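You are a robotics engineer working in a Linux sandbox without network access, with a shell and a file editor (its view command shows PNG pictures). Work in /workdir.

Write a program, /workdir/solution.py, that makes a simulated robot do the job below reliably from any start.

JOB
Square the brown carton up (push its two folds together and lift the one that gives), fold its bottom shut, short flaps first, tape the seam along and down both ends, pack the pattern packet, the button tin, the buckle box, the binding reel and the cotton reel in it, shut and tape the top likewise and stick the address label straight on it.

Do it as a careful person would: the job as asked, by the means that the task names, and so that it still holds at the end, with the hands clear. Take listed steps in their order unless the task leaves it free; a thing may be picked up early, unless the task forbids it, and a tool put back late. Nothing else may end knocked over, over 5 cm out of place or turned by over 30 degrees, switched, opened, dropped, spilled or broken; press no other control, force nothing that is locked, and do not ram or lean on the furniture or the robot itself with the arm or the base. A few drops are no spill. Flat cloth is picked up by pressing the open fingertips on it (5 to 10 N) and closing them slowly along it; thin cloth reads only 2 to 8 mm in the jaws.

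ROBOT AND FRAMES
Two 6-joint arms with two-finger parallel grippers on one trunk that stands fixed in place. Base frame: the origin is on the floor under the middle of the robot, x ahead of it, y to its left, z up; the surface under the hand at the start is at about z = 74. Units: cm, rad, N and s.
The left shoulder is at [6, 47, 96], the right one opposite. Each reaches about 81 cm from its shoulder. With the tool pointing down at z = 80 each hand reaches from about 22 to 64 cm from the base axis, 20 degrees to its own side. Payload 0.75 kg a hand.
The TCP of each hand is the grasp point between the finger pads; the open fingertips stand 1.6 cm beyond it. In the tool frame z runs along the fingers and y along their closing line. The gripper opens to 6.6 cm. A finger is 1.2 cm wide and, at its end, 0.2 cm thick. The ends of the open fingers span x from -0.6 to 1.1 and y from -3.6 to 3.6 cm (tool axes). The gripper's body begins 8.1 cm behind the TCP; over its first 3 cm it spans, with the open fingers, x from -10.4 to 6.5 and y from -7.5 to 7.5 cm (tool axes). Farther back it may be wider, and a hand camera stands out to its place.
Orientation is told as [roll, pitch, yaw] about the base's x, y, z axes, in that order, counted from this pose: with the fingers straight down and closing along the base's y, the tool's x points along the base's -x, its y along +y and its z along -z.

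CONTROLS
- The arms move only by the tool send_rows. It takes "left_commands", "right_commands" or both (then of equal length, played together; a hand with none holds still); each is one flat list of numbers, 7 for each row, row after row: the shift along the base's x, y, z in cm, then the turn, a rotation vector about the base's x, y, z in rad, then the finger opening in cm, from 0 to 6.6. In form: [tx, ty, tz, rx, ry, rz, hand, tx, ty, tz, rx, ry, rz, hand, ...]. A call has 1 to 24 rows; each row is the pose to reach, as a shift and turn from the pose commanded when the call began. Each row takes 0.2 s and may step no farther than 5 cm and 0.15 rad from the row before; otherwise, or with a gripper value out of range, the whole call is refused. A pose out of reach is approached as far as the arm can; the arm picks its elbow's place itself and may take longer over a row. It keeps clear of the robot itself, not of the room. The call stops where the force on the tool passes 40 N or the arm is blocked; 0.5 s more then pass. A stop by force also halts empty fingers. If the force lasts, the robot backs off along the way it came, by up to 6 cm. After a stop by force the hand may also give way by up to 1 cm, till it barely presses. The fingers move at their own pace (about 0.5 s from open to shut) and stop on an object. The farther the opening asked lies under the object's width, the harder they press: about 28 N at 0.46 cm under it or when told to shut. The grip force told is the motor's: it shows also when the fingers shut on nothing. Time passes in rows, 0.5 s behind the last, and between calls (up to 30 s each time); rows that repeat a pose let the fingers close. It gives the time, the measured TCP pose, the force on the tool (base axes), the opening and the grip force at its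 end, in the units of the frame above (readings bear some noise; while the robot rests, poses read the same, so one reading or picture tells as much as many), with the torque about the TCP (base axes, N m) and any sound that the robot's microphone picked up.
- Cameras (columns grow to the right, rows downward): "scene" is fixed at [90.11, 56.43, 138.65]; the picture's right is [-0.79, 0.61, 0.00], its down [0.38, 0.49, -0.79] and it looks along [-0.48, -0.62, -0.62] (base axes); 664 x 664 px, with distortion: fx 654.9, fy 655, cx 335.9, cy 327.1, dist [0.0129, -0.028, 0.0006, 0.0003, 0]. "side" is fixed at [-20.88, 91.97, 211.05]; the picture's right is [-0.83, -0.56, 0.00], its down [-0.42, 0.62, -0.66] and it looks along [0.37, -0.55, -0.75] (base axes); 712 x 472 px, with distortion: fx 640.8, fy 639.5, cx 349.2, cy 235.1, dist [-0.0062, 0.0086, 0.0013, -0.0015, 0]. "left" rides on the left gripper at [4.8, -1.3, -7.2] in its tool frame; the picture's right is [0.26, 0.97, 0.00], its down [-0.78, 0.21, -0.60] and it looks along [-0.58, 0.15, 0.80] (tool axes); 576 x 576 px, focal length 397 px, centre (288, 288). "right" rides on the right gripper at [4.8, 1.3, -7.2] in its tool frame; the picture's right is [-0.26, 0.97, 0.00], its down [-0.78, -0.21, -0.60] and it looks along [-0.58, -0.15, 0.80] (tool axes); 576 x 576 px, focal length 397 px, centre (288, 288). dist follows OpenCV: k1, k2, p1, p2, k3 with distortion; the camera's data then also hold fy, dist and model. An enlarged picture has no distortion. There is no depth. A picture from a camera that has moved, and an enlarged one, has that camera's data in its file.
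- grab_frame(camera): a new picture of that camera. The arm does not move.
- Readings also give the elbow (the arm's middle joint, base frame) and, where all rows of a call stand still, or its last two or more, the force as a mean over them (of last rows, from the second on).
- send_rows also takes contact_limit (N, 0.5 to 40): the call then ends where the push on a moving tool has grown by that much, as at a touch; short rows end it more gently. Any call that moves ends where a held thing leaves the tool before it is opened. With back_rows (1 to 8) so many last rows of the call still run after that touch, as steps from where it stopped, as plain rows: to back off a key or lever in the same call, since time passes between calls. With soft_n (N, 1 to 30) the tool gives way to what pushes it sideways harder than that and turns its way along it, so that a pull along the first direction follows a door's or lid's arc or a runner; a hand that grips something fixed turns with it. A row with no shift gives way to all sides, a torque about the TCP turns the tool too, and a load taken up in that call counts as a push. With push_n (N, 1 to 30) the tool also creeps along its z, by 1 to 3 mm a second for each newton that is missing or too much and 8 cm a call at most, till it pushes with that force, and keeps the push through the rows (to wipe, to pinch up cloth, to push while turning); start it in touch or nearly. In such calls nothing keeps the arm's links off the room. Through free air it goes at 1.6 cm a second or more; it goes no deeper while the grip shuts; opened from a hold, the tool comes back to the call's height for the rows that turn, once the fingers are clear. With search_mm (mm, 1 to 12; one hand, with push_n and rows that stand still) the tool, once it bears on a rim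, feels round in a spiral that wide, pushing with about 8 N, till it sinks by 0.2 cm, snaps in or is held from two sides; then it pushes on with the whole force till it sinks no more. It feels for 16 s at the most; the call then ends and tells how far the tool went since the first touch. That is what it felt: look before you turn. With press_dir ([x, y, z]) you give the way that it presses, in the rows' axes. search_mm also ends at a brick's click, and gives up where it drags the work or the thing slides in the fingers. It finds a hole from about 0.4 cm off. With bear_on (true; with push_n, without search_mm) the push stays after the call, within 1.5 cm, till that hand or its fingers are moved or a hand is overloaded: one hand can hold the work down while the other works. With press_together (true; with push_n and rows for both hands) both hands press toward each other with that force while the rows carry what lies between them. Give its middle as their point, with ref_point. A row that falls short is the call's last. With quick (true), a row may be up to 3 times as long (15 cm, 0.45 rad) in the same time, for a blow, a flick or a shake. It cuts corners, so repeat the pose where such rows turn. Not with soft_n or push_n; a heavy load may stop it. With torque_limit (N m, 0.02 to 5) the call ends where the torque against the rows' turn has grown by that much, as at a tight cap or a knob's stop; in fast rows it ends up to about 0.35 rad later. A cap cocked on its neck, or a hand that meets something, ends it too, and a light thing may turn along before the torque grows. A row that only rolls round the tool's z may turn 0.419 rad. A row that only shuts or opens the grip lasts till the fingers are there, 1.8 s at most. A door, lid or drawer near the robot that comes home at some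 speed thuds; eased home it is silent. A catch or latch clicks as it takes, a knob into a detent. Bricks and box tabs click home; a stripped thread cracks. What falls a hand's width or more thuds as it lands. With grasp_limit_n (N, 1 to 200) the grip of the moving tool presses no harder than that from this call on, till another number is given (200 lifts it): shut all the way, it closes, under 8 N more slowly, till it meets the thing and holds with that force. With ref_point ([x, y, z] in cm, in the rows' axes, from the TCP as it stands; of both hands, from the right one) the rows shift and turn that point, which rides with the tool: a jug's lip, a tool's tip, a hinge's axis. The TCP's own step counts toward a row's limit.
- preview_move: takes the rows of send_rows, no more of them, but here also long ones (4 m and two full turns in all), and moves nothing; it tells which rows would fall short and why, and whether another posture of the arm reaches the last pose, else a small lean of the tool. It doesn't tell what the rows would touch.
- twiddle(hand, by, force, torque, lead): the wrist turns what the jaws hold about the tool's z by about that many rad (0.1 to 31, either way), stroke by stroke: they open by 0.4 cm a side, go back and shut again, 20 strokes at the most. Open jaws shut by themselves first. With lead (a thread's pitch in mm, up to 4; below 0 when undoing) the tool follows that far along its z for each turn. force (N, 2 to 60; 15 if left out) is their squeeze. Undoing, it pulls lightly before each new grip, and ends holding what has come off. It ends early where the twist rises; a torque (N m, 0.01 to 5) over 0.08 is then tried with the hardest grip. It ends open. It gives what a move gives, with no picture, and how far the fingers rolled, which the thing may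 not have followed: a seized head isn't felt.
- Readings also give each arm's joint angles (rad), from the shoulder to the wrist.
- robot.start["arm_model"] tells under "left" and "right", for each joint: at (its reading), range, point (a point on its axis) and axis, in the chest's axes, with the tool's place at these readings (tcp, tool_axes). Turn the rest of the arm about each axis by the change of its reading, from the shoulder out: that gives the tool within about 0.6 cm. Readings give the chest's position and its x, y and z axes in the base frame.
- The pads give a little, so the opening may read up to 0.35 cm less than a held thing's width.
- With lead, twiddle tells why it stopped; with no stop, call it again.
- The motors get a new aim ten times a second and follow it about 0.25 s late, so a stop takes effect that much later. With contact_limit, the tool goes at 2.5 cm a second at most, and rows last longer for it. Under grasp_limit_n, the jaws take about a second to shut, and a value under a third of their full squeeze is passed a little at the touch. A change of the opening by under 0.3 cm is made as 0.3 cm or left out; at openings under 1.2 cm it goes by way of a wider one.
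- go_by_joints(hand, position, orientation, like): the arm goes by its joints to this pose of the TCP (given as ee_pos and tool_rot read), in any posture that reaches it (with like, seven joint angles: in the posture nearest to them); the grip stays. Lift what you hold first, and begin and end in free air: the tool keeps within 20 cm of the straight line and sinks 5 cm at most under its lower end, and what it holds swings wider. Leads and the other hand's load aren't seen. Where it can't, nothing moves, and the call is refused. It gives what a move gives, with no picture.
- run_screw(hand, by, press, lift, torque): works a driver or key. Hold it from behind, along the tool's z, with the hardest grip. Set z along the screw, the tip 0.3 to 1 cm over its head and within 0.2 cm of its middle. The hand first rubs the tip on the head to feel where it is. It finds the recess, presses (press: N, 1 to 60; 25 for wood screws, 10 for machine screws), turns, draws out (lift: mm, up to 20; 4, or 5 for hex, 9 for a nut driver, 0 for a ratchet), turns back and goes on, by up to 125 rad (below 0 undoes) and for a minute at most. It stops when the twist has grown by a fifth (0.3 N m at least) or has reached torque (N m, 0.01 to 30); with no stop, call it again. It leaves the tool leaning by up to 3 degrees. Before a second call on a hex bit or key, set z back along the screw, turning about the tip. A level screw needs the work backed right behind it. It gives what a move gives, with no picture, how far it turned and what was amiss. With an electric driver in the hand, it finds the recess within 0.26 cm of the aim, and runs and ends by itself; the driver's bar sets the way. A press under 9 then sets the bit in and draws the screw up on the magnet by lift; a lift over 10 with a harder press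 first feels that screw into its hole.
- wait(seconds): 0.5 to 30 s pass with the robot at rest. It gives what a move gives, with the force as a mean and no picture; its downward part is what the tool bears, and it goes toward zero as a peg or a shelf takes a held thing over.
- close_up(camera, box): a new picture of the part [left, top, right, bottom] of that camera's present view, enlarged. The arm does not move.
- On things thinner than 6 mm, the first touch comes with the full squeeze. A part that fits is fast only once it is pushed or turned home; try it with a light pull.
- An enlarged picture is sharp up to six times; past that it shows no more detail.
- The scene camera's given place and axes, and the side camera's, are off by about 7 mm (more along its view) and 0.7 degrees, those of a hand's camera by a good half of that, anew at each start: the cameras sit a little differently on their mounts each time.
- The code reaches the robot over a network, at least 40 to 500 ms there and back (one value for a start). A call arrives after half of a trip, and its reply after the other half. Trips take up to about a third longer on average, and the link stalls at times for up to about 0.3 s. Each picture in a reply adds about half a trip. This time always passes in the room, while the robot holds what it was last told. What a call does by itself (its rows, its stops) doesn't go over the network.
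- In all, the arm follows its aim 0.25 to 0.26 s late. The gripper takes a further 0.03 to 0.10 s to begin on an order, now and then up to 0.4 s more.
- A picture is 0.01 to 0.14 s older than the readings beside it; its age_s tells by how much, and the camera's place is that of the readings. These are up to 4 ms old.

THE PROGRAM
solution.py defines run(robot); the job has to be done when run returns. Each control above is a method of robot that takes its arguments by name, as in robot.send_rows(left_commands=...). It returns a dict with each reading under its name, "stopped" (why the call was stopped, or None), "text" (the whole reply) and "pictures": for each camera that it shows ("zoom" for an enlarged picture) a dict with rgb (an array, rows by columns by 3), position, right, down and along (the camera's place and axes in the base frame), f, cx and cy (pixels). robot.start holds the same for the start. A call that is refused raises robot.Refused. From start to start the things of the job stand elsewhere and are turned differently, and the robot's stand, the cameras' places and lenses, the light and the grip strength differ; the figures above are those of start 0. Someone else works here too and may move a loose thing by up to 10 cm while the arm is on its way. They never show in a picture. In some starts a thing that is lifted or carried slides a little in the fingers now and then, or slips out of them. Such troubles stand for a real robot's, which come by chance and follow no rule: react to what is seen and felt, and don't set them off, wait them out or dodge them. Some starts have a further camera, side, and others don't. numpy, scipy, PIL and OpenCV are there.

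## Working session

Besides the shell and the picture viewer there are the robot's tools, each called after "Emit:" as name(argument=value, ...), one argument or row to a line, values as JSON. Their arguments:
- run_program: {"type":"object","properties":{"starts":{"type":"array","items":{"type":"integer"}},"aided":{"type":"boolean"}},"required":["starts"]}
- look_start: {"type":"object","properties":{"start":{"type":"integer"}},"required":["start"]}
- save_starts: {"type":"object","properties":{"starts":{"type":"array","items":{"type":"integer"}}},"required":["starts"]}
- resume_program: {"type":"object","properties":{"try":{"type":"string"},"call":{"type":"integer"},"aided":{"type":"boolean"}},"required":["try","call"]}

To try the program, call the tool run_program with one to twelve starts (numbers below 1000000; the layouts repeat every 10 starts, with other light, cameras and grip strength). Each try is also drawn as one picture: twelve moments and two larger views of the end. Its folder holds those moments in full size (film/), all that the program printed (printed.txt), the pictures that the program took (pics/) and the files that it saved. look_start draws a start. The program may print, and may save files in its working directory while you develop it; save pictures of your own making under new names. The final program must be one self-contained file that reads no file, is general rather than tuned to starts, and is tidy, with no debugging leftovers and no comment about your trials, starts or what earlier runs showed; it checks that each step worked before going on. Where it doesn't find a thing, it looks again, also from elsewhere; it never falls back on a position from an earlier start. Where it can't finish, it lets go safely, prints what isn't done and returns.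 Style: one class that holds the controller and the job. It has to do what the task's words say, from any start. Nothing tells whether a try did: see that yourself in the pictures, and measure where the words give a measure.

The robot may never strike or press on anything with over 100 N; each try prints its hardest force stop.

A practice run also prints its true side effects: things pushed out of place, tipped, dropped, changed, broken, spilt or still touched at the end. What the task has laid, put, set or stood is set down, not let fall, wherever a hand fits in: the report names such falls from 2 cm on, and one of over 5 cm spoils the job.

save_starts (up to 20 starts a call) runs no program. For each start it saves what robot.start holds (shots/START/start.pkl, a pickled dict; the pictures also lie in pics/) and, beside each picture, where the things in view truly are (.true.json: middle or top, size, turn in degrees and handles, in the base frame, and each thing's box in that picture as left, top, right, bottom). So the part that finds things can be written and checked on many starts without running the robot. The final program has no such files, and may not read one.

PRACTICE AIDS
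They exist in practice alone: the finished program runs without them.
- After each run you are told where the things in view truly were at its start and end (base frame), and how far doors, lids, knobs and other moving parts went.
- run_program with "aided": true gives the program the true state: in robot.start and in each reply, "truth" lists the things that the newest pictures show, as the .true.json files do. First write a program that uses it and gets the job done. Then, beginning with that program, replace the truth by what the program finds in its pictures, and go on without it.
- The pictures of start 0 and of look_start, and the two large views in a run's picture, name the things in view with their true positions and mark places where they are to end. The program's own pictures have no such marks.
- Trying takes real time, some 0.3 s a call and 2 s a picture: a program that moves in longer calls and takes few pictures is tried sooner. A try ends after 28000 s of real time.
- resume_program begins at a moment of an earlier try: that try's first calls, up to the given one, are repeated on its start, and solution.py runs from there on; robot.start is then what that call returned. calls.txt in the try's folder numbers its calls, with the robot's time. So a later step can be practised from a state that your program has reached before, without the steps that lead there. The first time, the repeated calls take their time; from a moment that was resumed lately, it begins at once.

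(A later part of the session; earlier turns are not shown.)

```bash
cd /workdir && cat src/10_motion.py src/20_look.py
```

```text
class Packer:
    """The controller and the job."""

    def __init__(self, robot):
        self.robot = robot
        self.reply = robot.start
        self.sent, self.aim, self.planned, self.push, self.load = {}, {}, {}, {}, {}
        self.slip, self.offset = ({h: np.zeros(6) for h in HANDS} for _ in range(2))
        for h in HANDS:
            self.adopt(h, anew=True)
        self.gap, self.lost, self.picked = {h: OPEN for h in HANDS}, set(), []
        self.blocks = {"stand": (vec(0, 0, 0), heading(0), 18, 70, 84), "far side": (vec(82, 0, 0), heading(0), 18, 35, 101)}
        self.white, self.mount, self.lens = {}, {}, {}
        for camera, picture in robot.start["pictures"].items():
            view = self.seen(camera, picture)
            self.mount[camera] = np.zeros(6)
            self.lens[camera] = SimpleNamespace(origin=view.origin, axes=view.axes, f=view.f, centre=view.centre, size=view.light.shape[::-1])
        self.fixed = [camera for camera in self.lens if camera not in HANDS]
        self.free = self.rim = self.along = self.shear = self.flaps = self.grasp = self.gun = self.taped = None

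    # ---------------------------------------------------------------- moving the arms

    def joints(self, hand):
        """The true joint angles: those that are read, and their offsets."""
        return np.delete(vec(*self.reply[hand + "_joint angles"]), 2) + self.offset[hand]

    def pose(self, hand):
        return forward(hand, self.joints(hand))

    def tips(self, hand, edge=0.0, side=0.0):
        p, R = self.pose(hand)
        return p + R @ vec(MIDDLE + edge, side, TIP)

    def adopt(self, hand, anew=False):
        """Take the measured pose as the aim, so that the next move starts free of strain."""
        q = self.planned[hand] = self.joints(hand)
        self.aim[hand], self.push[hand] = forward(hand, q), np.zeros(6)
        if anew:
            self.sent[hand] = forward(hand, q - self.offset[hand] - 0.87 * yielding(hand, q)[0])

    def order(self, hand, q, force):
        """The pose to ask for so that the soft joints come to rest at q and exert the force."""
        droop, give = yielding(hand, q)
        lead = give @ force - droop
        self.slip[hand] = np.clip(self.slip[hand] + (q - self.planned[hand]) / 0.002, -1, 1)
        self.planned[hand] = q
        lead += 0.9 * self.slip[hand] * (FRICTION[0] / 1000 + FRICTION[1] * np.abs(lead))
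        return forward(hand, np.clip(q + lead - self.offset[hand], JOINT_RANGE[:, 0] + 0.01, JOINT_RANGE[:, 1] - 0.01))

    @staticmethod
    def between(starts, ends, step, angle):
        """Poses on straight lines from each hand's start to its end, as many as the longest way needs."""
        swings = {h: rotvec(ends[h][1] @ starts[h][1].T) for h in ends}
        count = int(np.ceil(max(1, *(max(np.linalg.norm(ends[h][0] - starts[h][0]) / step, np.linalg.norm(swings[h]) / angle)
                                     for h in ends))))
        return [(f, {h: (starts[h][0] + (ends[h][0] - starts[h][0]) * f, rotation(swings[h] * f) @ starts[h][1]) for h in ends})
                for f in np.arange(1, count + 1) / count]

    def send(self, rows, **options):
        """Play rows of (place, axes, opening) for each hand; False if the robot stopped on the way."""
        for first in range(0, len(rows), 24):
            part = rows[first:first + 24]
            commands = {h + "_commands": [float(x) for p, R, gap in (row[h] for row in part)
                                          for x in (*(p - self.sent[h][0]), *rotvec(R @ self.sent[h][1].T), gap)] for h in part[0]}
            self.reply = self.robot.send_rows(**commands, **options)
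            short = [int(re.search(r"\d+", why).group()) for name, why in self.reply.items() if "out of reach" in name]
            for h, (p, R, gap) in part[min(short, default=0) - 1].items():
                self.sent[h], self.gap[h] = (p, R), gap
                if short or self.reply["stopped"]:
                    self.adopt(h, anew=bool(self.reply["stopped"]))
                    self.lost.add(h)
            if short or self.reply["stopped"]:
                return False
        return True

    def drive(self, plans, step=4.0, **options):
        """Pass through waypoints of (joint angles, opening, force) in straight lines."""
        rows, last = [], dict(self.sent)
        for points in zip(*plans.values()):
            points = dict(zip(plans, points))
            goals = {h: forward(h, points[h][0]) for h in plans}
            begin = dict(self.planned)
            for f, poses in self.between(self.aim, goals, step, 0.135):
                orders = {h: self.order(h, nearest_posture(h, *poses[h], begin[h] + (q - begin[h]) * f),
                                        self.push[h] + (force - self.push[h]) * f) for h, (q, gap, force) in points.items()}
                rows += [{h: (*row[h], points[h][1]) for h in plans} for _, row in self.between(last, orders, 4.95, 0.148)]
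                last = orders
            for h in plans:
                self.aim[h], self.push[h] = goals[h], points[h][2]
        return self.send(rows, **options)

    def waypoint(self, hand, near, p=None, R=None, gap=None, force=None):
        p = self.aim[hand][0] if p is None else p
        R = self.aim[hand][1] if R is None else R
        return (nearest_posture(hand, p, R, near), self.gap[hand] if gap is None else gap,
                np.zeros(6) if force is None else np.pad(force, (0, 6 - len(force))))

    def follow(self, step=4.0, options=None, **paths):
        """Move one or both hands in straight lines through lists of (place, axes[, opening[, force]])."""
        plans = {}
        for h, path in paths.items():
            plans[h], near = [], self.planned[h]
            for goal in path:
                plans[h].append(self.waypoint(h, near, *goal))
                near = plans[h][-1][0]
        return self.drive(plans, step, **(options or {}))

    def move(self, step=4.0, options=None, **goals):
        return self.follow(step, options, **{h: [goal] for h, goal in goals.items()})

    def shifted(self, hand, by, gap=None):
        return self.aim[hand][0] + by, self.aim[hand][1], gap

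    def headroom(self, hand, p, R, margin=2.0, floor=TABLE + CLUTTER):
        """How far a hand at this pose has to rise to be clear of the table and of what stands on it."""
        points = p + np.vstack([OUTLINE, *self.load.get(hand, ())]) @ R.T
        need = floor + margin - points[:, 2].min()
        for centre, way, half_length, half_width, top in self.blocks.values():
            d = points - centre
            over = (np.abs(d @ way) < half_length + margin) & (np.abs(d @ np.cross(UP, way)) < half_width + margin)
            if over.any():
                need = max(need, top + margin - points[over, 2].min())
        return max(need, 0.0)

    def swing(self, rising=True, **goals):
        """Go to poses along straight lines of the joints, rising over what is in the way."""
        for h, goal in goals.items():
            if self.planned[h][4] < 0:
                self.rewind(h, *goal[:2])
            elif h in self.lost:
                self.rewind(h, *self.pose(h))
        plans, parts = {}, np.linspace(0, 1, 41)
        for h, (p, R, *rest) in goals.items():
            q0, q1 = self.planned[h], postures(h, p, R)[0]
            line = [q0 + (q1 - q0) * f for f in parts]
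            poses = [forward(h, q) for q in line]
            need = np.array([self.headroom(h, *pose) for pose in poses]) * rising
            rise = np.maximum((need - 25 * np.abs(parts[:, None] - parts)).max(axis=1), 0)
            path = [q0] + [nearest_posture(h, pose[0] + UP * dz, pose[1], q) for q, pose, dz in zip(line, poses, rise)] + [q1]
            poses = [forward(h, q) for q in path]
            rows = [max(np.linalg.norm(b[0] - a[0]) / 4.2, np.linalg.norm(rotvec(b[1] @ a[1].T)) / 0.128, 1e-6)
                    for a, b in zip(poses, poses[1:])]
            plans[h] = (np.array(path), np.cumsum([0] + rows), rest[0] if rest and rest[0] is not None else self.gap[h])
        count = int(np.ceil(max(rows[-1] for _, rows, _ in plans.values())))
        return self.drive({h: [(vec(*(np.interp(f * rows[-1], rows, joint) for joint in path.T)), gap, np.zeros(6))
                               for f in np.arange(1, count + 1) / count] for h, (path, rows, gap) in plans.items()}, 4.9)

    def rewind(self, hand, p, R, posture=0):
        """Go through free air to a pose, with the wrist bent down (posture 0) or up (1); a long way is gone in two halves."""
        def go(q):
            q = q - self.offset[hand] - yielding(hand, q)[0]
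            p, R = forward(hand, q)
            angles = Rotation.from_matrix(R @ np.diag([-1.0, 1.0, -1.0])).as_euler("xyz")
            self.reply = self.robot.go_by_joints(hand=hand, position=p.tolist(), orientation=angles.tolist(),
                                                 like=np.insert(q, 2, 0).tolist())
            self.adopt(hand)
            self.sent[hand] = (p, R)

        start, end = self.joints(hand), postures(hand, p, R)[posture]
        if np.abs(end - start).max() > 1:
            with suppress(self.robot.Refused):
                go((start + end) / 2)
        go(end)
        self.lost.discard(hand)

    def lag(self, hand):
        """From where a hand is to where it should be."""
        return self.aim[hand][0] - self.pose(hand)[0]

    def settle(self, *hands, within=0.25):
        """Correct what the free hands are still off their aims."""
        off = {h: self.lag(h) for h in hands}
        late = [h for h in hands if np.linalg.norm(off[h]) > within]
        for h in late:
            self.sent[h] = (self.sent[h][0] - off[h] * np.interp(np.linalg.norm(off[h]), [0.4, 1.2], [0.7, 1]), self.sent[h][1])
        if late:
            self.drive({h: [(self.planned[h], self.gap[h], self.push[h])] for h in late})

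    def grip(self, hand, gap, **options):
        return self.drive({hand: [(self.planned[hand], gap, self.push[hand])]}, **options)

    def land(self, **goals):
        """Lower the fingertips to rest lightly on the table at these poses."""
        self.move(0.8, **{h: (p - UP * 0.45, R) for h, (p, R) in goals.items()})
        for h in goals:
            self.adopt(h)

    def bear(self, hand, force):
        """Press down on what lies under the fingertips, and go on doing so until the hand is moved."""
        self.send([{hand: (*self.sent[hand], self.gap[hand])}] * 6, push_n=force, press_dir=[0, 0, -1], bear_on=True)

    # ---------------------------------------------------------------- looking

    def seen(self, camera, picture):
        """A picture as a view from its camera's given place; a hand camera's is told in tool axes."""
        rgb, f, centre = picture["rgb"], picture["f"], vec(picture["cx"], picture["cy"])
        if "dist" in picture:
            lens = [np.array([[f, 0, centre[0]], [0, fy, centre[1]], [0, 0, 1]]) for fy in (picture["fy"], f)]
            rgb = cv2.undistort(rgb, lens[0], vec(*picture["dist"]), None, lens[1])
        light, red, yellow, self.white[camera] = tones(rgb, self.white.get(camera))
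        axes = Rotation.from_matrix(np.transpose([picture["right"], picture["down"], picture["along"]])).as_matrix()
        view = SimpleNamespace(origin=vec(*picture["position"]), axes=axes, f=f, centre=centre, light=light, red=red, yellow=yellow)
        if camera in HANDS:
            view.joints = self.joints(camera) - self.offset[camera]
            if camera in self.lens:
                view.origin, view.axes = self.lens[camera].origin, self.lens[camera].axes
            else:
                R = Rotation.from_euler("xyz", self.reply[camera + "_tool_rot"]).as_matrix() @ np.diag([-1.0, 1.0, -1.0])
                view.origin, view.axes = (view.origin - self.reply[camera + "_ee_pos"]) @ R, R.T @ axes
        return view

    def snap(self, camera, target=None, reach=20):
        """A new view; a fixed camera's is enlarged to what lies within reach of a target."""
        if camera in HANDS or target is None:
            return self.seen(camera, self.robot.grab_frame(camera=camera)["pictures"][camera])
        lens = self.lens[camera]
        half = min(reach * lens.f / np.linalg.norm(target - lens.origin), min(lens.size) / 2 - 1)
        middle = np.clip(project(lens, target), half, vec(*lens.size) - half)
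        box = [int(x) for x in (*(middle - half), *(middle + half))]
        return self.seen(camera, self.robot.close_up(camera=camera, box=box)["pictures"]["zoom"])

    def view(self, camera, target=None, reach=20):
        """A new view from the camera's true place; what the arms hide is NaN."""
        view, solids = moved(self.snap(camera, target, reach), self.mount[camera]), []
        if camera in HANDS:
            view = carried(view, *self.pose(camera))
        for hand in HANDS:
            p, R = self.pose(hand)
            body = [part.reshape(-1, 3) for part in np.split(OUTLINE.reshape(2, -1, 3), [4, 8, 13], axis=1)[1:] if hand != camera]
            solids += [p + part @ R.T for part in body + fingers(self.reply[hand + "_finger_gap"], 7)]
            solids.append(np.vstack([joint + CUBE * 4.5 for joint in (p - R[:, 2] * HAND, self.reply[hand + "_elbow"])]))
        hidden = grown(covered(view, solids), 9 if camera in HANDS else 4)
        view.light[hidden] = view.red[hidden] = view.yellow[hidden] = np.nan
        return view

    def outlooks(self, hand, target, near=24, far=42):
        """Poses within easy reach from which a hand's camera has a target in sight above the fingers, the nearest first."""
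        lens, chance, poses = self.lens[hand], np.random.default_rng(0), []
        for _ in range(900):
            along = turn(heading(chance.uniform(0, 360)), chance.uniform(0, 42)) @ -UP
            right = unit(np.cross(heading(chance.uniform(0, 360)), along))
            R = turn(right, -chance.uniform(10, 22)) @ np.transpose([right, np.cross(along, right), along]) @ lens.axes.T
            p = target - along * chance.uniform(near, far) - R @ lens.origin
            q = postures(hand, p, R)[0]
            if 28 < stretch(hand, p, R) < 58 and room(q) > 0.25 and q[4] > 0.45 and abs(q[3]) < 1.3 and not self.headroom(hand, p, R):
                poses.append((np.abs(q - self.planned[hand]).sum(), q))
        return [q for _, q in sorted(poses, key=lambda pose: pose[0])]

    @staticmethod
    def varied(postures, count):
        """The first of some postures, and those that differ most from the ones taken before."""
        taken = postures[:1]
        while 0 < len(taken) < count:
            taken.append(max(postures, key=lambda q: min(np.linalg.norm((q - other) * (3, 3, 3, 1.5, 1.5, 0.7)) for other in taken)))
        return taken

    def park(self, *hands):
        """Take hands up and aside, out of the way and out of the fixed cameras' sight."""
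        self.swing(**{h: (vec(32, -MIRROR[h] * 52, 108), tool_axes(-UP, heading(90))) for h in hands})

    def find(self, sought, hand, around, reach=35, ruled_out=()):
        """Roughly where a thing lies and how it is turned, from the fixed cameras and, failing those, from a hand's."""
        views = [self.view(camera, around, reach) for camera in self.fixed]
        region = np.linalg.norm(GRID - around[:2], axis=2) < reach
        for spot in ruled_out:
            region &= np.linalg.norm(GRID - spot, axis=2) > 4
        for tries, q in enumerate(self.varied(self.outlooks(hand, around, 30, 45), 5) + [None]):
            place, shown = search(views, sought, region)
            self.note(f"search {sought.name} {place} {shown:.2f}")
            if shown > max(0.4 - 0.1 * tries, 0.15):
                return place
            if q is not None:
                self.swing(**{hand: forward(hand, q)})
                views.append(self.view(hand))
        raise RuntimeError(f"the {sought.name} is not to be seen")

    def close_in(self, sought, hand, place, approach, cameras=()):
        """Bring a hand up to a thing until its camera shows the thing just where it is expected; gives x, y, yaw and height."""
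        height, misses = sought.shape.__defaults__, []
        for _ in range(6):
            approach(*place[:3])
            around = vec(*place[:2], sought.height)
            views = [self.view(camera, around) for camera in (hand, *cameras)]
            x, against, length = match(views, sought.masks, sought.shape, [[*place[:3], *height]], [3, 3, 15, 0.3], (1.2, 4, 12))
            if against > 0.25 or length < 6:
                self.park(hand)
                misses.append(place[:2])
                place = self.find(sought, hand, around, 25, misses[1:])
            elif np.linalg.norm((x - [*place[:3], 0]) * (1, 1, 0.1, 0)) > 2:
                place = x
            else:
                return x
        raise RuntimeError(f"the {sought.name} cannot be made out from close by")

    def still_there(self, sought, hand, place, cameras=()):
        """Whether a thing still lies where it was seen, now that the hand is about to take it."""
        views = [self.view(camera, vec(*place[:2], sought.height)) for camera in (hand, *cameras)]
        x, against, length = match(views, sought.masks, sought.shape, [place], [1, 1, 5, 0.2], (1.2,))
        return against < 0.3 and length > 3 and np.linalg.norm(x[:2] - place[:2]) < 1.1

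    def calibrate(self):
        """From many views of the flat carton, learn the errors of both arms and of all cameras, and where the table is free."""
        for _ in range(3):
            self.park(*HANDS)
            carton = self.find(FLAT_CARTON, "left", vec(42, 0, TABLE))
            middle, series = vec(*carton[:2], TABLE) - heading(carton[2]) * WIDE / 2, {}
            before = {camera: self.snap(camera, middle, 26) for camera in self.fixed}
            for hand in HANDS:
                series[hand] = []
                for q in sorted(self.varied(self.outlooks(hand, middle, 27), 7), key=lambda q: q[5]):
                    self.swing(**{hand: (*forward(hand, q), OPEN)})
                    series[hand].append(self.snap(hand))
                self.park(hand)
            carton, errors, against = arm_errors(series, carton)
            mounts = {camera: camera_error([before[camera], self.snap(camera, middle, 26)], lying(*carton)) for camera in self.fixed}
            self.note(f"calibrated {carton} {against:.3f} {errors['left'][:6]} {errors['right'][:6]} {vec(*(100 * m[1] for m in mounts.values()))}")
            if against < 0.06 and min(doubt for _, doubt in mounts.values()) < 0.1:
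                break
        else:
            raise RuntimeError("the views of the flat carton do not agree")
        self.fixed = [camera for camera in self.fixed if mounts[camera][1] < 0.1]
        self.mount.update({camera: mounts[camera][0] for camera in self.fixed})
        maps = []
        for hand in HANDS:
            self.offset[hand], self.mount[hand] = np.radians(errors[hand][:6]), errors[hand][6:]
            self.adopt(hand)
            for view in series[hand]:
                view = carried(moved(view, self.mount[hand]), *forward(hand, view.joints + self.offset[hand]))
                maps.append(overhead(view, (view.light > 0.6) | card_masks(view)[0], TABLE + 0.5))
        free = (np.nansum(maps, axis=0) > 0.35 * np.isfinite(maps).sum(axis=0)) | (GRID[..., 0] < 32)
        free = cleaned(~cleaned(~free), 6)
        self.free = (distances(~free) - distances(free)) * STEP
        self.rim, self.along = vec(*carton[:2], TABLE), heading(carton[2])

    def clearance(self, points):
        """How far places on the table are from what lies on it beside the carton."""
        return mapped(self.free, points) - STEP / 2

    def locate(self, shape, guesses, spread, hands=(), reach=22):
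        """Fit a shape of the carton to new pictures; the hands named go and look too if those leave a doubt."""
        middle = np.mean(shape(*guesses[0]), axis=(0, 1))
        views = [self.view(camera, middle, reach) for camera in self.fixed]
        looks = [(hand, q) for hand in hands for q in self.varied(self.outlooks(hand, middle, 34, 46), 2)]
        for hand, q in looks + [(None, None)]:
            x, against, length = match(views, card_masks, shape, guesses, spread, (2.5, 6, 14))
            if against < 0.1 and length > 25:
                return x
            if hand:
                self.swing(**{hand: forward(hand, q)})
                views.append(self.view(hand))
                self.park(hand)
        raise RuntimeError("the carton is not as it should be")

    def sight(self, flaps=None, hands=(), slack=2.0):
        """Look where the standing carton is now; its upper flaps are about as told: far, left, near, right."""
        guess = [*self.rim[:2], azimuth(self.along), self.shear, *(self.flaps if flaps is None else flaps)]
        x = self.locate(standing(self.rim[2]), [guess], [slack, slack, 4 * slack, 5 * slack, 10, 10, 10, 10], hands)
        self.place(vec(*x[:2], self.rim[2]), x[2], x[3], x[4:])

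    def place(self, rim, yaw, shear, flaps):
        """Keep in mind where the carton stands, and keep the hands' ways clear of it."""
        self.rim, self.along, self.shear, self.flaps = rim, heading(yaw), shear, vec(*flaps)
        lean = np.maximum(-sind(self.flaps), 0).reshape(2, 2).max(axis=0) * FLAP
        self.blocks["carton"] = (rim, self.along, LONG / 2 + lean[1] + abs(cosd(shear)) * WIDE / 2, WIDE / 2 + lean[0],
                                 rim[2] + FLAP * cosd(self.flaps).max())
```

```bash
cd /workdir && cat src/30_square.py src/40_turn.py
```

```text
    # ---------------------------------------------------------------- squaring the carton

    @staticmethod
    def leaning(inward, lean, cube_inward=True):
        """Tool axes: fingers down, their tips leaning toward `inward`, closing across that direction."""
        z = inward * sind(lean) - UP * cosd(lean)
        return tool_axes(z, np.cross(inward, UP) * (1 if cube_inward else -1))

    def sight_flat(self, hands=HANDS):
        """Look where the flat carton lies now: x, y and yaw."""
        place = self.locate(lying, [[*self.rim[:2], azimuth(self.along)]], [4, 4, 10], hands, 30)
        self.rim, self.along = vec(*place[:2], TABLE), heading(place[2])
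        return place

    def crowding(self, place):
        """How badly the flat carton lies at a place: near the boards or the gun's roll, or with a long lever on an arm."""
        def beside(*spots):
            """Points given by how far they are along the carton and to either side of its middle line."""
            return vec(*place[:2], TABLE) + np.array([(a, side * b, 0) for a, b in spots for side in (-1, 1)]) @ turn(UP, place[2]).T

        left, right = LONG / 2, -LONG / 2 - WIDE
        edges = self.clearance(beside(*((a, b) for a in (left, right) for b in (4, 8, 12.5))))
        tips = self.clearance(beside((left + 2.3, 2.8), (right - 2.5, 2.8)))
        roll = np.linalg.norm(beside((right - 6.1, 1.5), (right - 6.1, 4.5))[:, :2] - self.gun[:2] - (turn(UP, self.gun[2]) @ ROLL)[:2], axis=1)
        levers = vec(*((place[:2] - SHOULDER[h][:2]) @ heading(place[2] - 90)[:2] for h in HANDS))
        return sum(weight * (np.maximum(lack, 0) ** 2).sum() for weight, lack in (
            (4, 0.8 - edges), (1.2, 1.4 - tips), (1.5, ROLL_RADIUS + 1.3 - roll.min()), (0.06, levers - 39), (0.03, 28 - levers), (0.4, 38 - place[0])))

    def make_room(self):
        """Slide the flat carton to where a hand fits in beside each fold and both arms can push well."""
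        self.gun = self.find(TAPE_GUN, "right", vec(42, -36, TABLE))
        steps = np.array([(x, y, 3 * yaw) for x in (-0.4, 0, 0.4) for y in (-0.4, 0, 0.4) for yaw in (-0.4, 0, 0.4)])
        for tries in range(3, -1, -1):
            place = better = self.sight_flat()
            while self.crowding(nearby := min(better + steps, key=lambda x: self.crowding(x) + 0.01 * np.abs(x - better).sum())) < self.crowding(better) - 0.03:
                better = nearby
            self.note(f"gaps {place} {self.crowding(place):.1f} -> {better} {self.crowding(better):.1f} gun {self.gun}")
            if self.crowding(place) - self.crowding(better) < 1 or not tries:
                return
            self.drag(place, place + (better - place) * 1.2)
            self.rim, self.along = vec(*better[:2], TABLE), heading(better[2])

    def drag(self, start, end):
        """Slide the flat carton from one place to another with the fingertips of both hands on top of it."""
        def touch(place, height, press=0.0, pull=0.0):
            hands = []
            for a, side in ((7, 1), (-21, -1)):
                spot, first, last = (vec(*x[:2], TABLE + height) + heading(x[2]) * a for x in (place, start, end))
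                force = (last - first) / (np.linalg.norm(last - first) + 0.5) * pull - UP * press
                hands.append((*at_tip(spot, self.leaning(-heading(place[2]) * side, 15), -EDGE), OPEN, force))
            return hands

        self.swing(**{h: goal[:3] for h, goal in zip(HANDS, touch(start, 7))})
        self.both([touch(start, 1.3)], 1.5)
        self.both([touch(start, 1, 6)] + [touch(start + (end - start) * f, 1, 6, 3) for f in (0.2, 0.4, 0.6, 0.8, 1)], 1.0)
        self.both([touch(end, 1.3), touch(end, 9)])
        self.park(*HANDS)

    def both(self, holds, step=4.0):
        return self.follow(step, left=[h[0] for h in holds], right=[h[1] for h in holds])

    def square_up(self, over=139):
        """Push the folds together, lift the right one and bend the tube past square."""
        def hold(angle, tilt, force, back=0.0):
            """Both hands with the carton opened by `angle` and its left corner raised by `tilt` about the edge on the table."""
            shift = -left * np.interp(angle, [40, 90], [0, drift]) - UP * np.interp(angle, [40, 90], [0, 0.6])
            a = near + shift + LONG * (left * (cosd(tilt) - 1) + UP * sind(tilt)) + left * back
            b = far + shift + WIDE * (left * (1 - cosd(angle - tilt)) + UP * (sind(angle - tilt) - sind(2))) - left * back
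            along = unit(b - a) * force
            return ((*at_tip(a, self.leaning(-left, max(22, angle - tilt - 37)), EDGE), SPREAD, along - UP * 2 * (angle < 15 and force > 0)),
                    (*at_tip(b, self.leaning(left, np.interp(angle, [2, 8, 90, 150], [16, 23, 30, 40])), EDGE), SPREAD, -along))

        def apart():
            return np.linalg.norm(self.tips("left", EDGE) - self.tips("right", EDGE))

        fold, left = self.rim + self.along * LONG / 2, self.along
        drift = np.clip(fold[1] - 19, np.clip(4 - self.clearance(fold + np.outer(range(-12, 13, 4), np.cross(left, UP))).min(), -4, 0), 11)
        stop, lifter = self.leaning(-left, 22), self.leaning(left, 16)
        near, far = fold + left * 1.9, fold - left * (LONG + WIDE + 2.1)
        self.swing(left=(*at_tip(near + UP * 9, stop, -EDGE), SPREAD), right=(*at_tip(far + UP * 9, lifter, -EDGE), SPREAD))
        if np.linalg.norm(self.sight_flat(())[:2] - (fold - left * LONG / 2)[:2]) > 1:
            return
        self.move(left=at_tip(near + UP * 2, stop, -EDGE), right=at_tip(far + UP * 2, lifter, -EDGE))
        self.settle(*HANDS)
        self.land(left=at_tip(near, stop, -EDGE), right=at_tip(far, lifter, -EDGE))
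        table = {h: self.tips(h, -EDGE)[2] for h in HANDS}
        self.note(f"landed {table['left']:.2f} {table['right']:.2f} {self.reply['left_wrist_force'][2]} {self.reply['right_wrist_force'][2]}")
        # The carton only gives if the fingertips' leading edges meet the folds just where their two layers join.
        for hover in ((0.05, 0.48), (0.1, 0.62), (0.0, 0.35)):
            for _ in range(2):
                self.move(**{h: self.shifted(h, UP * (table[h] + dz - self.tips(h, -EDGE)[2])) for h, dz in zip(HANDS, hover)})
            self.move(0.6, right=self.shifted("right", left * (apart() - LONG - WIDE + 1.0)))
            near, far, flat = self.tips("left", EDGE), self.tips("right", EDGE), apart()
            self.both([hold(a, 0, f) for a, f in [(2, 8), (3, 14), (5, 16), (8, 18), (11, 20), (14, 21), (17, 21), (20, 18), (23, 16), (26, 14)]], 1.5)
            self.note(f"lifted {near[2] - table['left']:.2f} {far[2] - table['right']:.2f} {flat:.2f} {apart():.2f}")
            closer = flat - apart()
            if closer > 0.55:
                break
            self.both([hold(14, 0, 14), hold(5, 0, 12), hold(2, 0, 6), hold(2, 0, 0), hold(2, 0, 0, 0.7)], 1.5)
        if not 0.55 < closer < 3:
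            for h in HANDS:
                self.adopt(h)
            self.move(**{h: self.shifted(h, UP * 8) for h in HANDS})
            return
        self.both([hold(a, 0, np.interp(a, [17, 38], [20, 5])) for a in range(29, 42, 3)] + [hold(a, (a - 42) * 0.66, 3) for a in range(46, 96, 5)])
        self.both([hold(a, (a - 42) * 0.66, 3) for a in np.linspace(96, over, 13)])
        self.note("over", fold - left * 22 + UP * 8)
        self.both([hold(a, t, 0) for a, t in zip(np.linspace(over, 92, 12), np.linspace((over - 42) * 0.66, 22, 12))])
        p, R = self.aim["right"]
        self.both([(hold(92, t, 0)[0], (p - left * out + UP * out / 2, R)) for t, out in ((20, 2), (17, 5), (14, 8))])
        self.follow(1.0, left=[self.shifted("left", left * 3), self.shifted("left", left * 5 + UP * 3)])
        self.note("free", fold - left * 22 + UP * 8)

    def square(self):
        """Open the flat carton into a tube and stand that on its top flaps."""
        for _ in range(4):
            self.make_room()
            self.square_up()
            opened = (self.tips("left") - self.rim) @ self.along - LONG / 2 - 4
            self.park(*HANDS)
            guesses = [[*(self.rim + self.along * shift)[:2], azimuth(self.along), shear] for shift, shear in ((opened, 75), (0, 30), (0, 2))]
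            x, y, yaw, shear = self.locate(lying, guesses, [4, 4, 10, 15], HANDS, 28)
            self.rim, self.along = vec(x, y, TABLE), heading(yaw)
            if shear > 12:
                break
        if shear < 50:
            raise RuntimeError("the carton does not stay open")
        # The tube shifts to the left as its flaps are folded, and must not meet a board then.
        swept = block(heading(100) * 2.5, turn(UP, 100), (LONG + 6, WIDE, 0))
        place = max((vec(39.5, -y, TABLE) for y in range(9)), key=lambda p: min(self.clearance(p + swept).min(), 1))
        self.stand_up(self.rim, self.along, shear, place, 100)
        self.sight(hands=HANDS, slack=3)

    def stand_up(self, base, along, angle, place, yaw):
        """Pinch the upper bottom flap of the lying tube and raise it until the tube stands on its top flaps."""
        axis, slant = np.cross(along, UP), UP * sind(angle) - along * cosd(angle)
        centre, hinge = base + slant * WIDE / 2, base + slant * WIDE + UP * CARD * 1.5 - axis * HIGH / 2
        lever = UP * (WIDE + CARD) - axis * (HIGH + FLAP)

        def pinch(hinge, R, gap, back=0.0):
            z = R @ (axis * cosd(20) - along * sind(20))
            return hinge - R @ axis * 5.0 - z * back, tool_axes(z, R @ UP), gap

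        self.blocks["carton"] = (centre, along, 13.5, 12.6, TABLE + 15.5)
        R = turn(along, 20)
        self.swing(left=pinch(hinge - UP * 0.8, R, OPEN, 7))
        self.move(2, left=pinch(hinge - UP * 0.8, R, OPEN))
        self.follow(left=[pinch(hinge + UP * dz, R, gap) for dz, gap in ((0, 5), (1, 3), (2, 0), (3, 0))])
        self.note("pinched", centre)
        path = []
        for f in np.linspace(0, 1, 15):
            R = turn(UP, (yaw - azimuth(along)) * f) @ turn(along, 20 + 70 * f)
            spot = hinge + (place + heading(yaw - 90) * WIDE / 2 - hinge) * f
            spot[2] = TABLE + (R @ lever)[2] + np.interp(f, [0, 0.8, 1], [2.5, 2.5, 1.6])
            path.append(pinch(spot, R, 0))
        self.follow(left=path)
        self.note("up", place + UP * 14)
        self.grip("left", 5)
        self.move(left=self.shifted("left", UP * 5 + heading(yaw) * 3 - heading(yaw - 90) * 2))
        self.place(place + UP * (FLAP + HIGH + 0.1), yaw, 180 - angle + 8, [0] * 4)
        self.park("left")


    # ---------------------------------------------------------------- flaps

    @staticmethod
    def endwise(hand, out, lean, aside=0.0):
        """Tool axes: closing line along `out`, the hand leaning back toward `out` and by `aside` toward its camera."""
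        camera = np.cross(out, UP) * MIRROR[hand]
        return tool_axes(-UP - out * np.tan(np.radians(lean)) - camera * np.tan(np.radians(aside)), -out * MIRROR[hand])

    def near_hinge(self):
        """The middle of the crease of the long flap on the robot's side."""
        return self.rim + heading(azimuth(self.along) + 180 - self.shear) * WIDE / 2

    def anchor(self, hand):
        """Pinch the long flap on the robot's side."""
        own, roll = -self.along * MIRROR[hand], turn(self.along, self.flaps[2])
        hinge = self.near_hinge() + np.cross(UP, self.along) * CARD / 2
        R = roll @ tool_axes(-UP * cosd(25) - own * sind(25), np.cross(own, UP))
        spot = hinge + roll @ UP * 4.8 + own * 1.5
        self.swing(**{hand: (spot + roll @ UP * 5, R, OPEN)})
        self.move(2, **{hand: (spot, R)})
        self.grip(hand, 0)
        self.note(f"anchor gap {self.reply[hand + '_finger_gap']}")

    def fold_short(self, hand):
        """Fold in the short flap on a hand's side, starting next to the corner that is held; False if it jams."""
        out = -self.along * MIRROR[hand]
        side = np.cross(UP, out) * MIRROR[hand]
        corner = self.near_hinge() + out * LONG / 2 + np.cross(self.along, UP) * WIDE / 2 - UP * 0.4

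        def push(angle, clear=0.0, force=4.0):
            along, normal = UP * cosd(angle) - out * sind(angle), out * cosd(angle) + UP * sind(angle)
            R = self.endwise(hand, out, 28, np.interp(angle, [35, 90], [-12, 8]))
            spot = corner + side * np.interp(angle, [35, 80], [-5.8, 1.5]) + along * np.interp(angle, [30, 90], [6.2, 5.5])
            return (*at_tip(spot + normal * (CARD + clear), R), 0, -normal * force)

        self.swing(**{hand: push(0, 5, 0)[:3]})
        self.move(**{hand: push(0, 3, 0)})
        self.settle(hand)
        self.follow(1.5, **{hand: [push(0, 0, 0)] + [push(a) for a in (0, 10, 20, 30)]})
        self.note("30", corner)
        self.follow(1.5, **{hand: [push(a) for a in range(40, 91, 10)]})
        self.note("90", corner)
        folded = self.follow(1.5, **{hand: [push(a, 0, 6) for a in np.linspace(100, 135, 6)]})
        self.note("over", corner)
        self.follow(2, **{hand: [push(a, 0, 0) for a in (120, 100, 80, 60)] + [push(60, 9, 0)]})
        self.note("let", corner)
        return folded

    def fold_shorts(self):
        """Fold in both short flaps at once."""
        def push(angle, clear=0.0, force=0.0):
            return [self.on_flap(rim + out * LONG / 2 - UP * 0.4, out, angle, self.endwise(hand, out, 28), np.interp(angle, [30, 90], [6.2, 5.5]),
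                                 clear, force=force) for hand, out in zip(HANDS, (along, -along))]

        rim, along = self.rim, self.along
        self.swing(**{h: goal[:3] for h, goal in zip(HANDS, push(0, 4))})
        self.both([push(0)] + [push(a, 0, 4) for a in range(0, 91, 10)], 1.5)
        self.note("90", rim)
        self.both([push(a, 0, 6) for a in np.linspace(100, 130, 4)], 1.5)
        self.note("over", rim)
        self.both([push(a) for a in (120, 100, 80, 60)] + [push(60, 7)], 2)
        self.note("let", rim)

    def draw_round(self, place, yaw):
        """Slide the carton to a place and a direction by the flap that the right hand pinches."""
        (p, R), centre, along = self.aim["right"], self.rim, self.along
        turns = [(f, turn(UP, (yaw - azimuth(along)) * f)) for f in np.linspace(0, 1, 10)]
        self.follow(2, right=[(centre + (place - centre) * vec(f, f, 0) + T @ (p - centre) + UP * 0.2, T @ R) for f, T in turns])
        self.grip("right", 3.2)
        self.move(right=self.shifted("right", self.aim["right"][1][:, 2] * -7))
        self.place(vec(*place[:2], centre[2]), yaw, self.shear, self.flaps)

    def on_flap(self, hinge, out, angle, R, radius, clear=0.0, gap=0.0, force=0.0):
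        """Fingertips on the outer face of a flap that is folded in by `angle`."""
        along, normal = UP * cosd(angle) - out * sind(angle), out * cosd(angle) + UP * sind(angle)
        return (*at_tip(hinge + along * radius + normal * (CARD + clear), R), gap, -normal * force)

    def fold_long(self, splay=0.0):
        """Hold the short flaps flat and fold the long ones over them; the left hand stays on those, a finger on each."""
        rim, along, across = self.rim, self.along, np.cross(self.along, UP)
        hinge = rim + across * (WIDE + CARD) / 2 + along * 7.5
        seam = along

        def astride(angle, radius, gap, down=0.0, out=0.0, lever=0.0):
            roll = turn(seam, -angle)
            R = roll @ tool_axes(-seam * sind(48) - UP * cosd(48), np.cross(seam, UP))
            return (*at_tip(hinge + seam * out + roll @ UP * radius + across * lever * sind(splay), R), gap, -UP * down)

        def press(height, force=0.0):
            R = tool_axes(along * sind(34) - UP * cosd(34), -across)
            return (*at_tip(rim - along * 6.5 - across * 2.5 + UP * height, R), 0, -UP * force)

        def near(angle, clear=0.0, force=0.0):
            R = turn(along, -10) @ tool_axes(along * sind(33) - UP * cosd(33), -across)
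            return self.on_flap(rim - across * WIDE / 2 + along * 0.5, -across, angle, R, np.interp(angle, [50, 90], [6, 5.3]), clear, force=force)

        def far(angle, clear=0.0, force=0.0):
            R = turn(UP, 12) @ tool_axes(-along * sind(40) - UP * cosd(40), across)
            return self.on_flap(rim + across * WIDE / 2 + along * 6.7, across, angle, R, np.interp(angle, [50, 90], [6, 5.3]), clear, force=force)

        self.swing(right=press(8)[:3], left=astride(0, 7, OPEN, 0, 7, 7)[:3])
        self.move(2, right=press(4), left=astride(0, 4, OPEN, 0, 0, 5.5))
        self.follow(1.2, right=[press(4), press(3), press(-0.3, 5)], left=[astride(0, 4, 3.2, 0, 0, 4), astride(0, 3, 3.2, 0, 0, 1.5), astride(0, 0, 3.2, 6)])
        self.follow(1.5, left=[astride(a, a / 27, 3.2, 6) for a in (11, 22, 33)] + [astride(33, 1.6, gap, 4) for gap in (1.5, 0, 0)]
                    + [astride(a, 1.6, 0, 7) for a in (41, 49)])
        self.note("49", rim, 18)
        for _ in range(3):
            self.move(right=self.shifted("right", UP * 10.5))
            with suppress(RuntimeError):
                self.sight([49, 85, -splay, 85])
            rim, along, across, more = self.rim, self.along, np.cross(self.along, UP), 0.0
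            p, R, gap, _ = near(-splay, 3)
            self.follow(right=[(p + UP * 5.5, R, gap), (p, R), near(-splay)])
            for angles in ((0, 10, 20), (30, 40, 50), (62, 76, 90)):
                forces = [np.interp(a, [0, 15, 90], [3, 6, 10]) + more for a in angles]
                self.follow(1.2, right=[near(a, 0, f) for a, f in zip(angles, forces)],
                            left=[(*astride(49, 1.6, 0)[:3], -UP * 4 - across * f * cosd(a)) for a, f in zip(angles, forces)])
                more = np.clip(more + 1.5 * (self.lag("right") - self.lag("left")) @ across, 0, 6)
                self.note(f"near {more:.1f}", rim, 18)
            if self.lag("right")[2] < 0.9:
                break
        else:
            raise RuntimeError("the near long flap is not under the fingers")
        self.follow(1.5, left=[astride(46, 2, 0), astride(33, 2, 0), astride(33, 2.5, 2), astride(30, 5, 2, 0, 7)])
        self.note("off", rim, 18)
        p, R, gap, _ = far(10, 3)
        self.follow(left=[(p + along * 7 + UP * 2, R, 0), (p, R)])
        angles = (15, 30, 45, 60, 75, 90)
        forces = np.interp(angles, [15, 45, 90], [1, 5, 11])
        self.follow(1.2, left=[far(a, 0, f) for a, f in zip(angles, forces)],
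                    right=[(*near(90)[:3], -UP * 14 + across * f * cosd(a) / 2) for a, f in zip(angles, forces)])
        self.note("far90", rim, 18)
        p, R, _, force = far(90, 0, 11)
        tip = p + R[:, 2] * TIP
        self.follow(1.0, left=[(*at_tip(tip, turn(along, roll) @ R, 0, gap / 2), gap, force * more)
                               for roll, gap, more in ((14, 0, 1), (14, 1.5, 1), (14, 3, 1), (14, 4.6, 1), (7, 4.6, 1.1), (0, 4.6, 1.3))])
        self.move(right=self.shifted("right", UP * 6 - along * 6 - across * 6))
        self.place(rim, azimuth(along), self.shear, [90] * 4)
        self.note("held", rim, 18)
        self.sight(hands=["right"])
        if self.flaps.min() < 70:
            raise RuntimeError("the flaps are not shut")

    def fold_bottom(self):
        """Fold the short flaps one by one while the other hand holds the tube, then the long ones."""
        for hand, other, flap in (("right", "left", 3), ("left", "right", 1)):
            self.anchor(other)
            self.sight()
            for _ in range(3):
                folded = self.fold_short(hand)
                self.park(hand)
                self.flaps[flap], self.shear = 66 if folded else 30, 92
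                self.sight(hands=[hand])
                if folded and self.flaps[flap] > 35:
                    break
            else:
                raise RuntimeError("a short flap does not stay folded")
            if other == "left":
                self.grip(other, 4)
                self.move(left=self.shifted(other, UP * 6 + self.along * 12))
                self.sight(hands=[hand])
        self.draw_round(vec(39, -5, 0), 146)
        self.sight(hands=["left"])
        self.fold_long()
```

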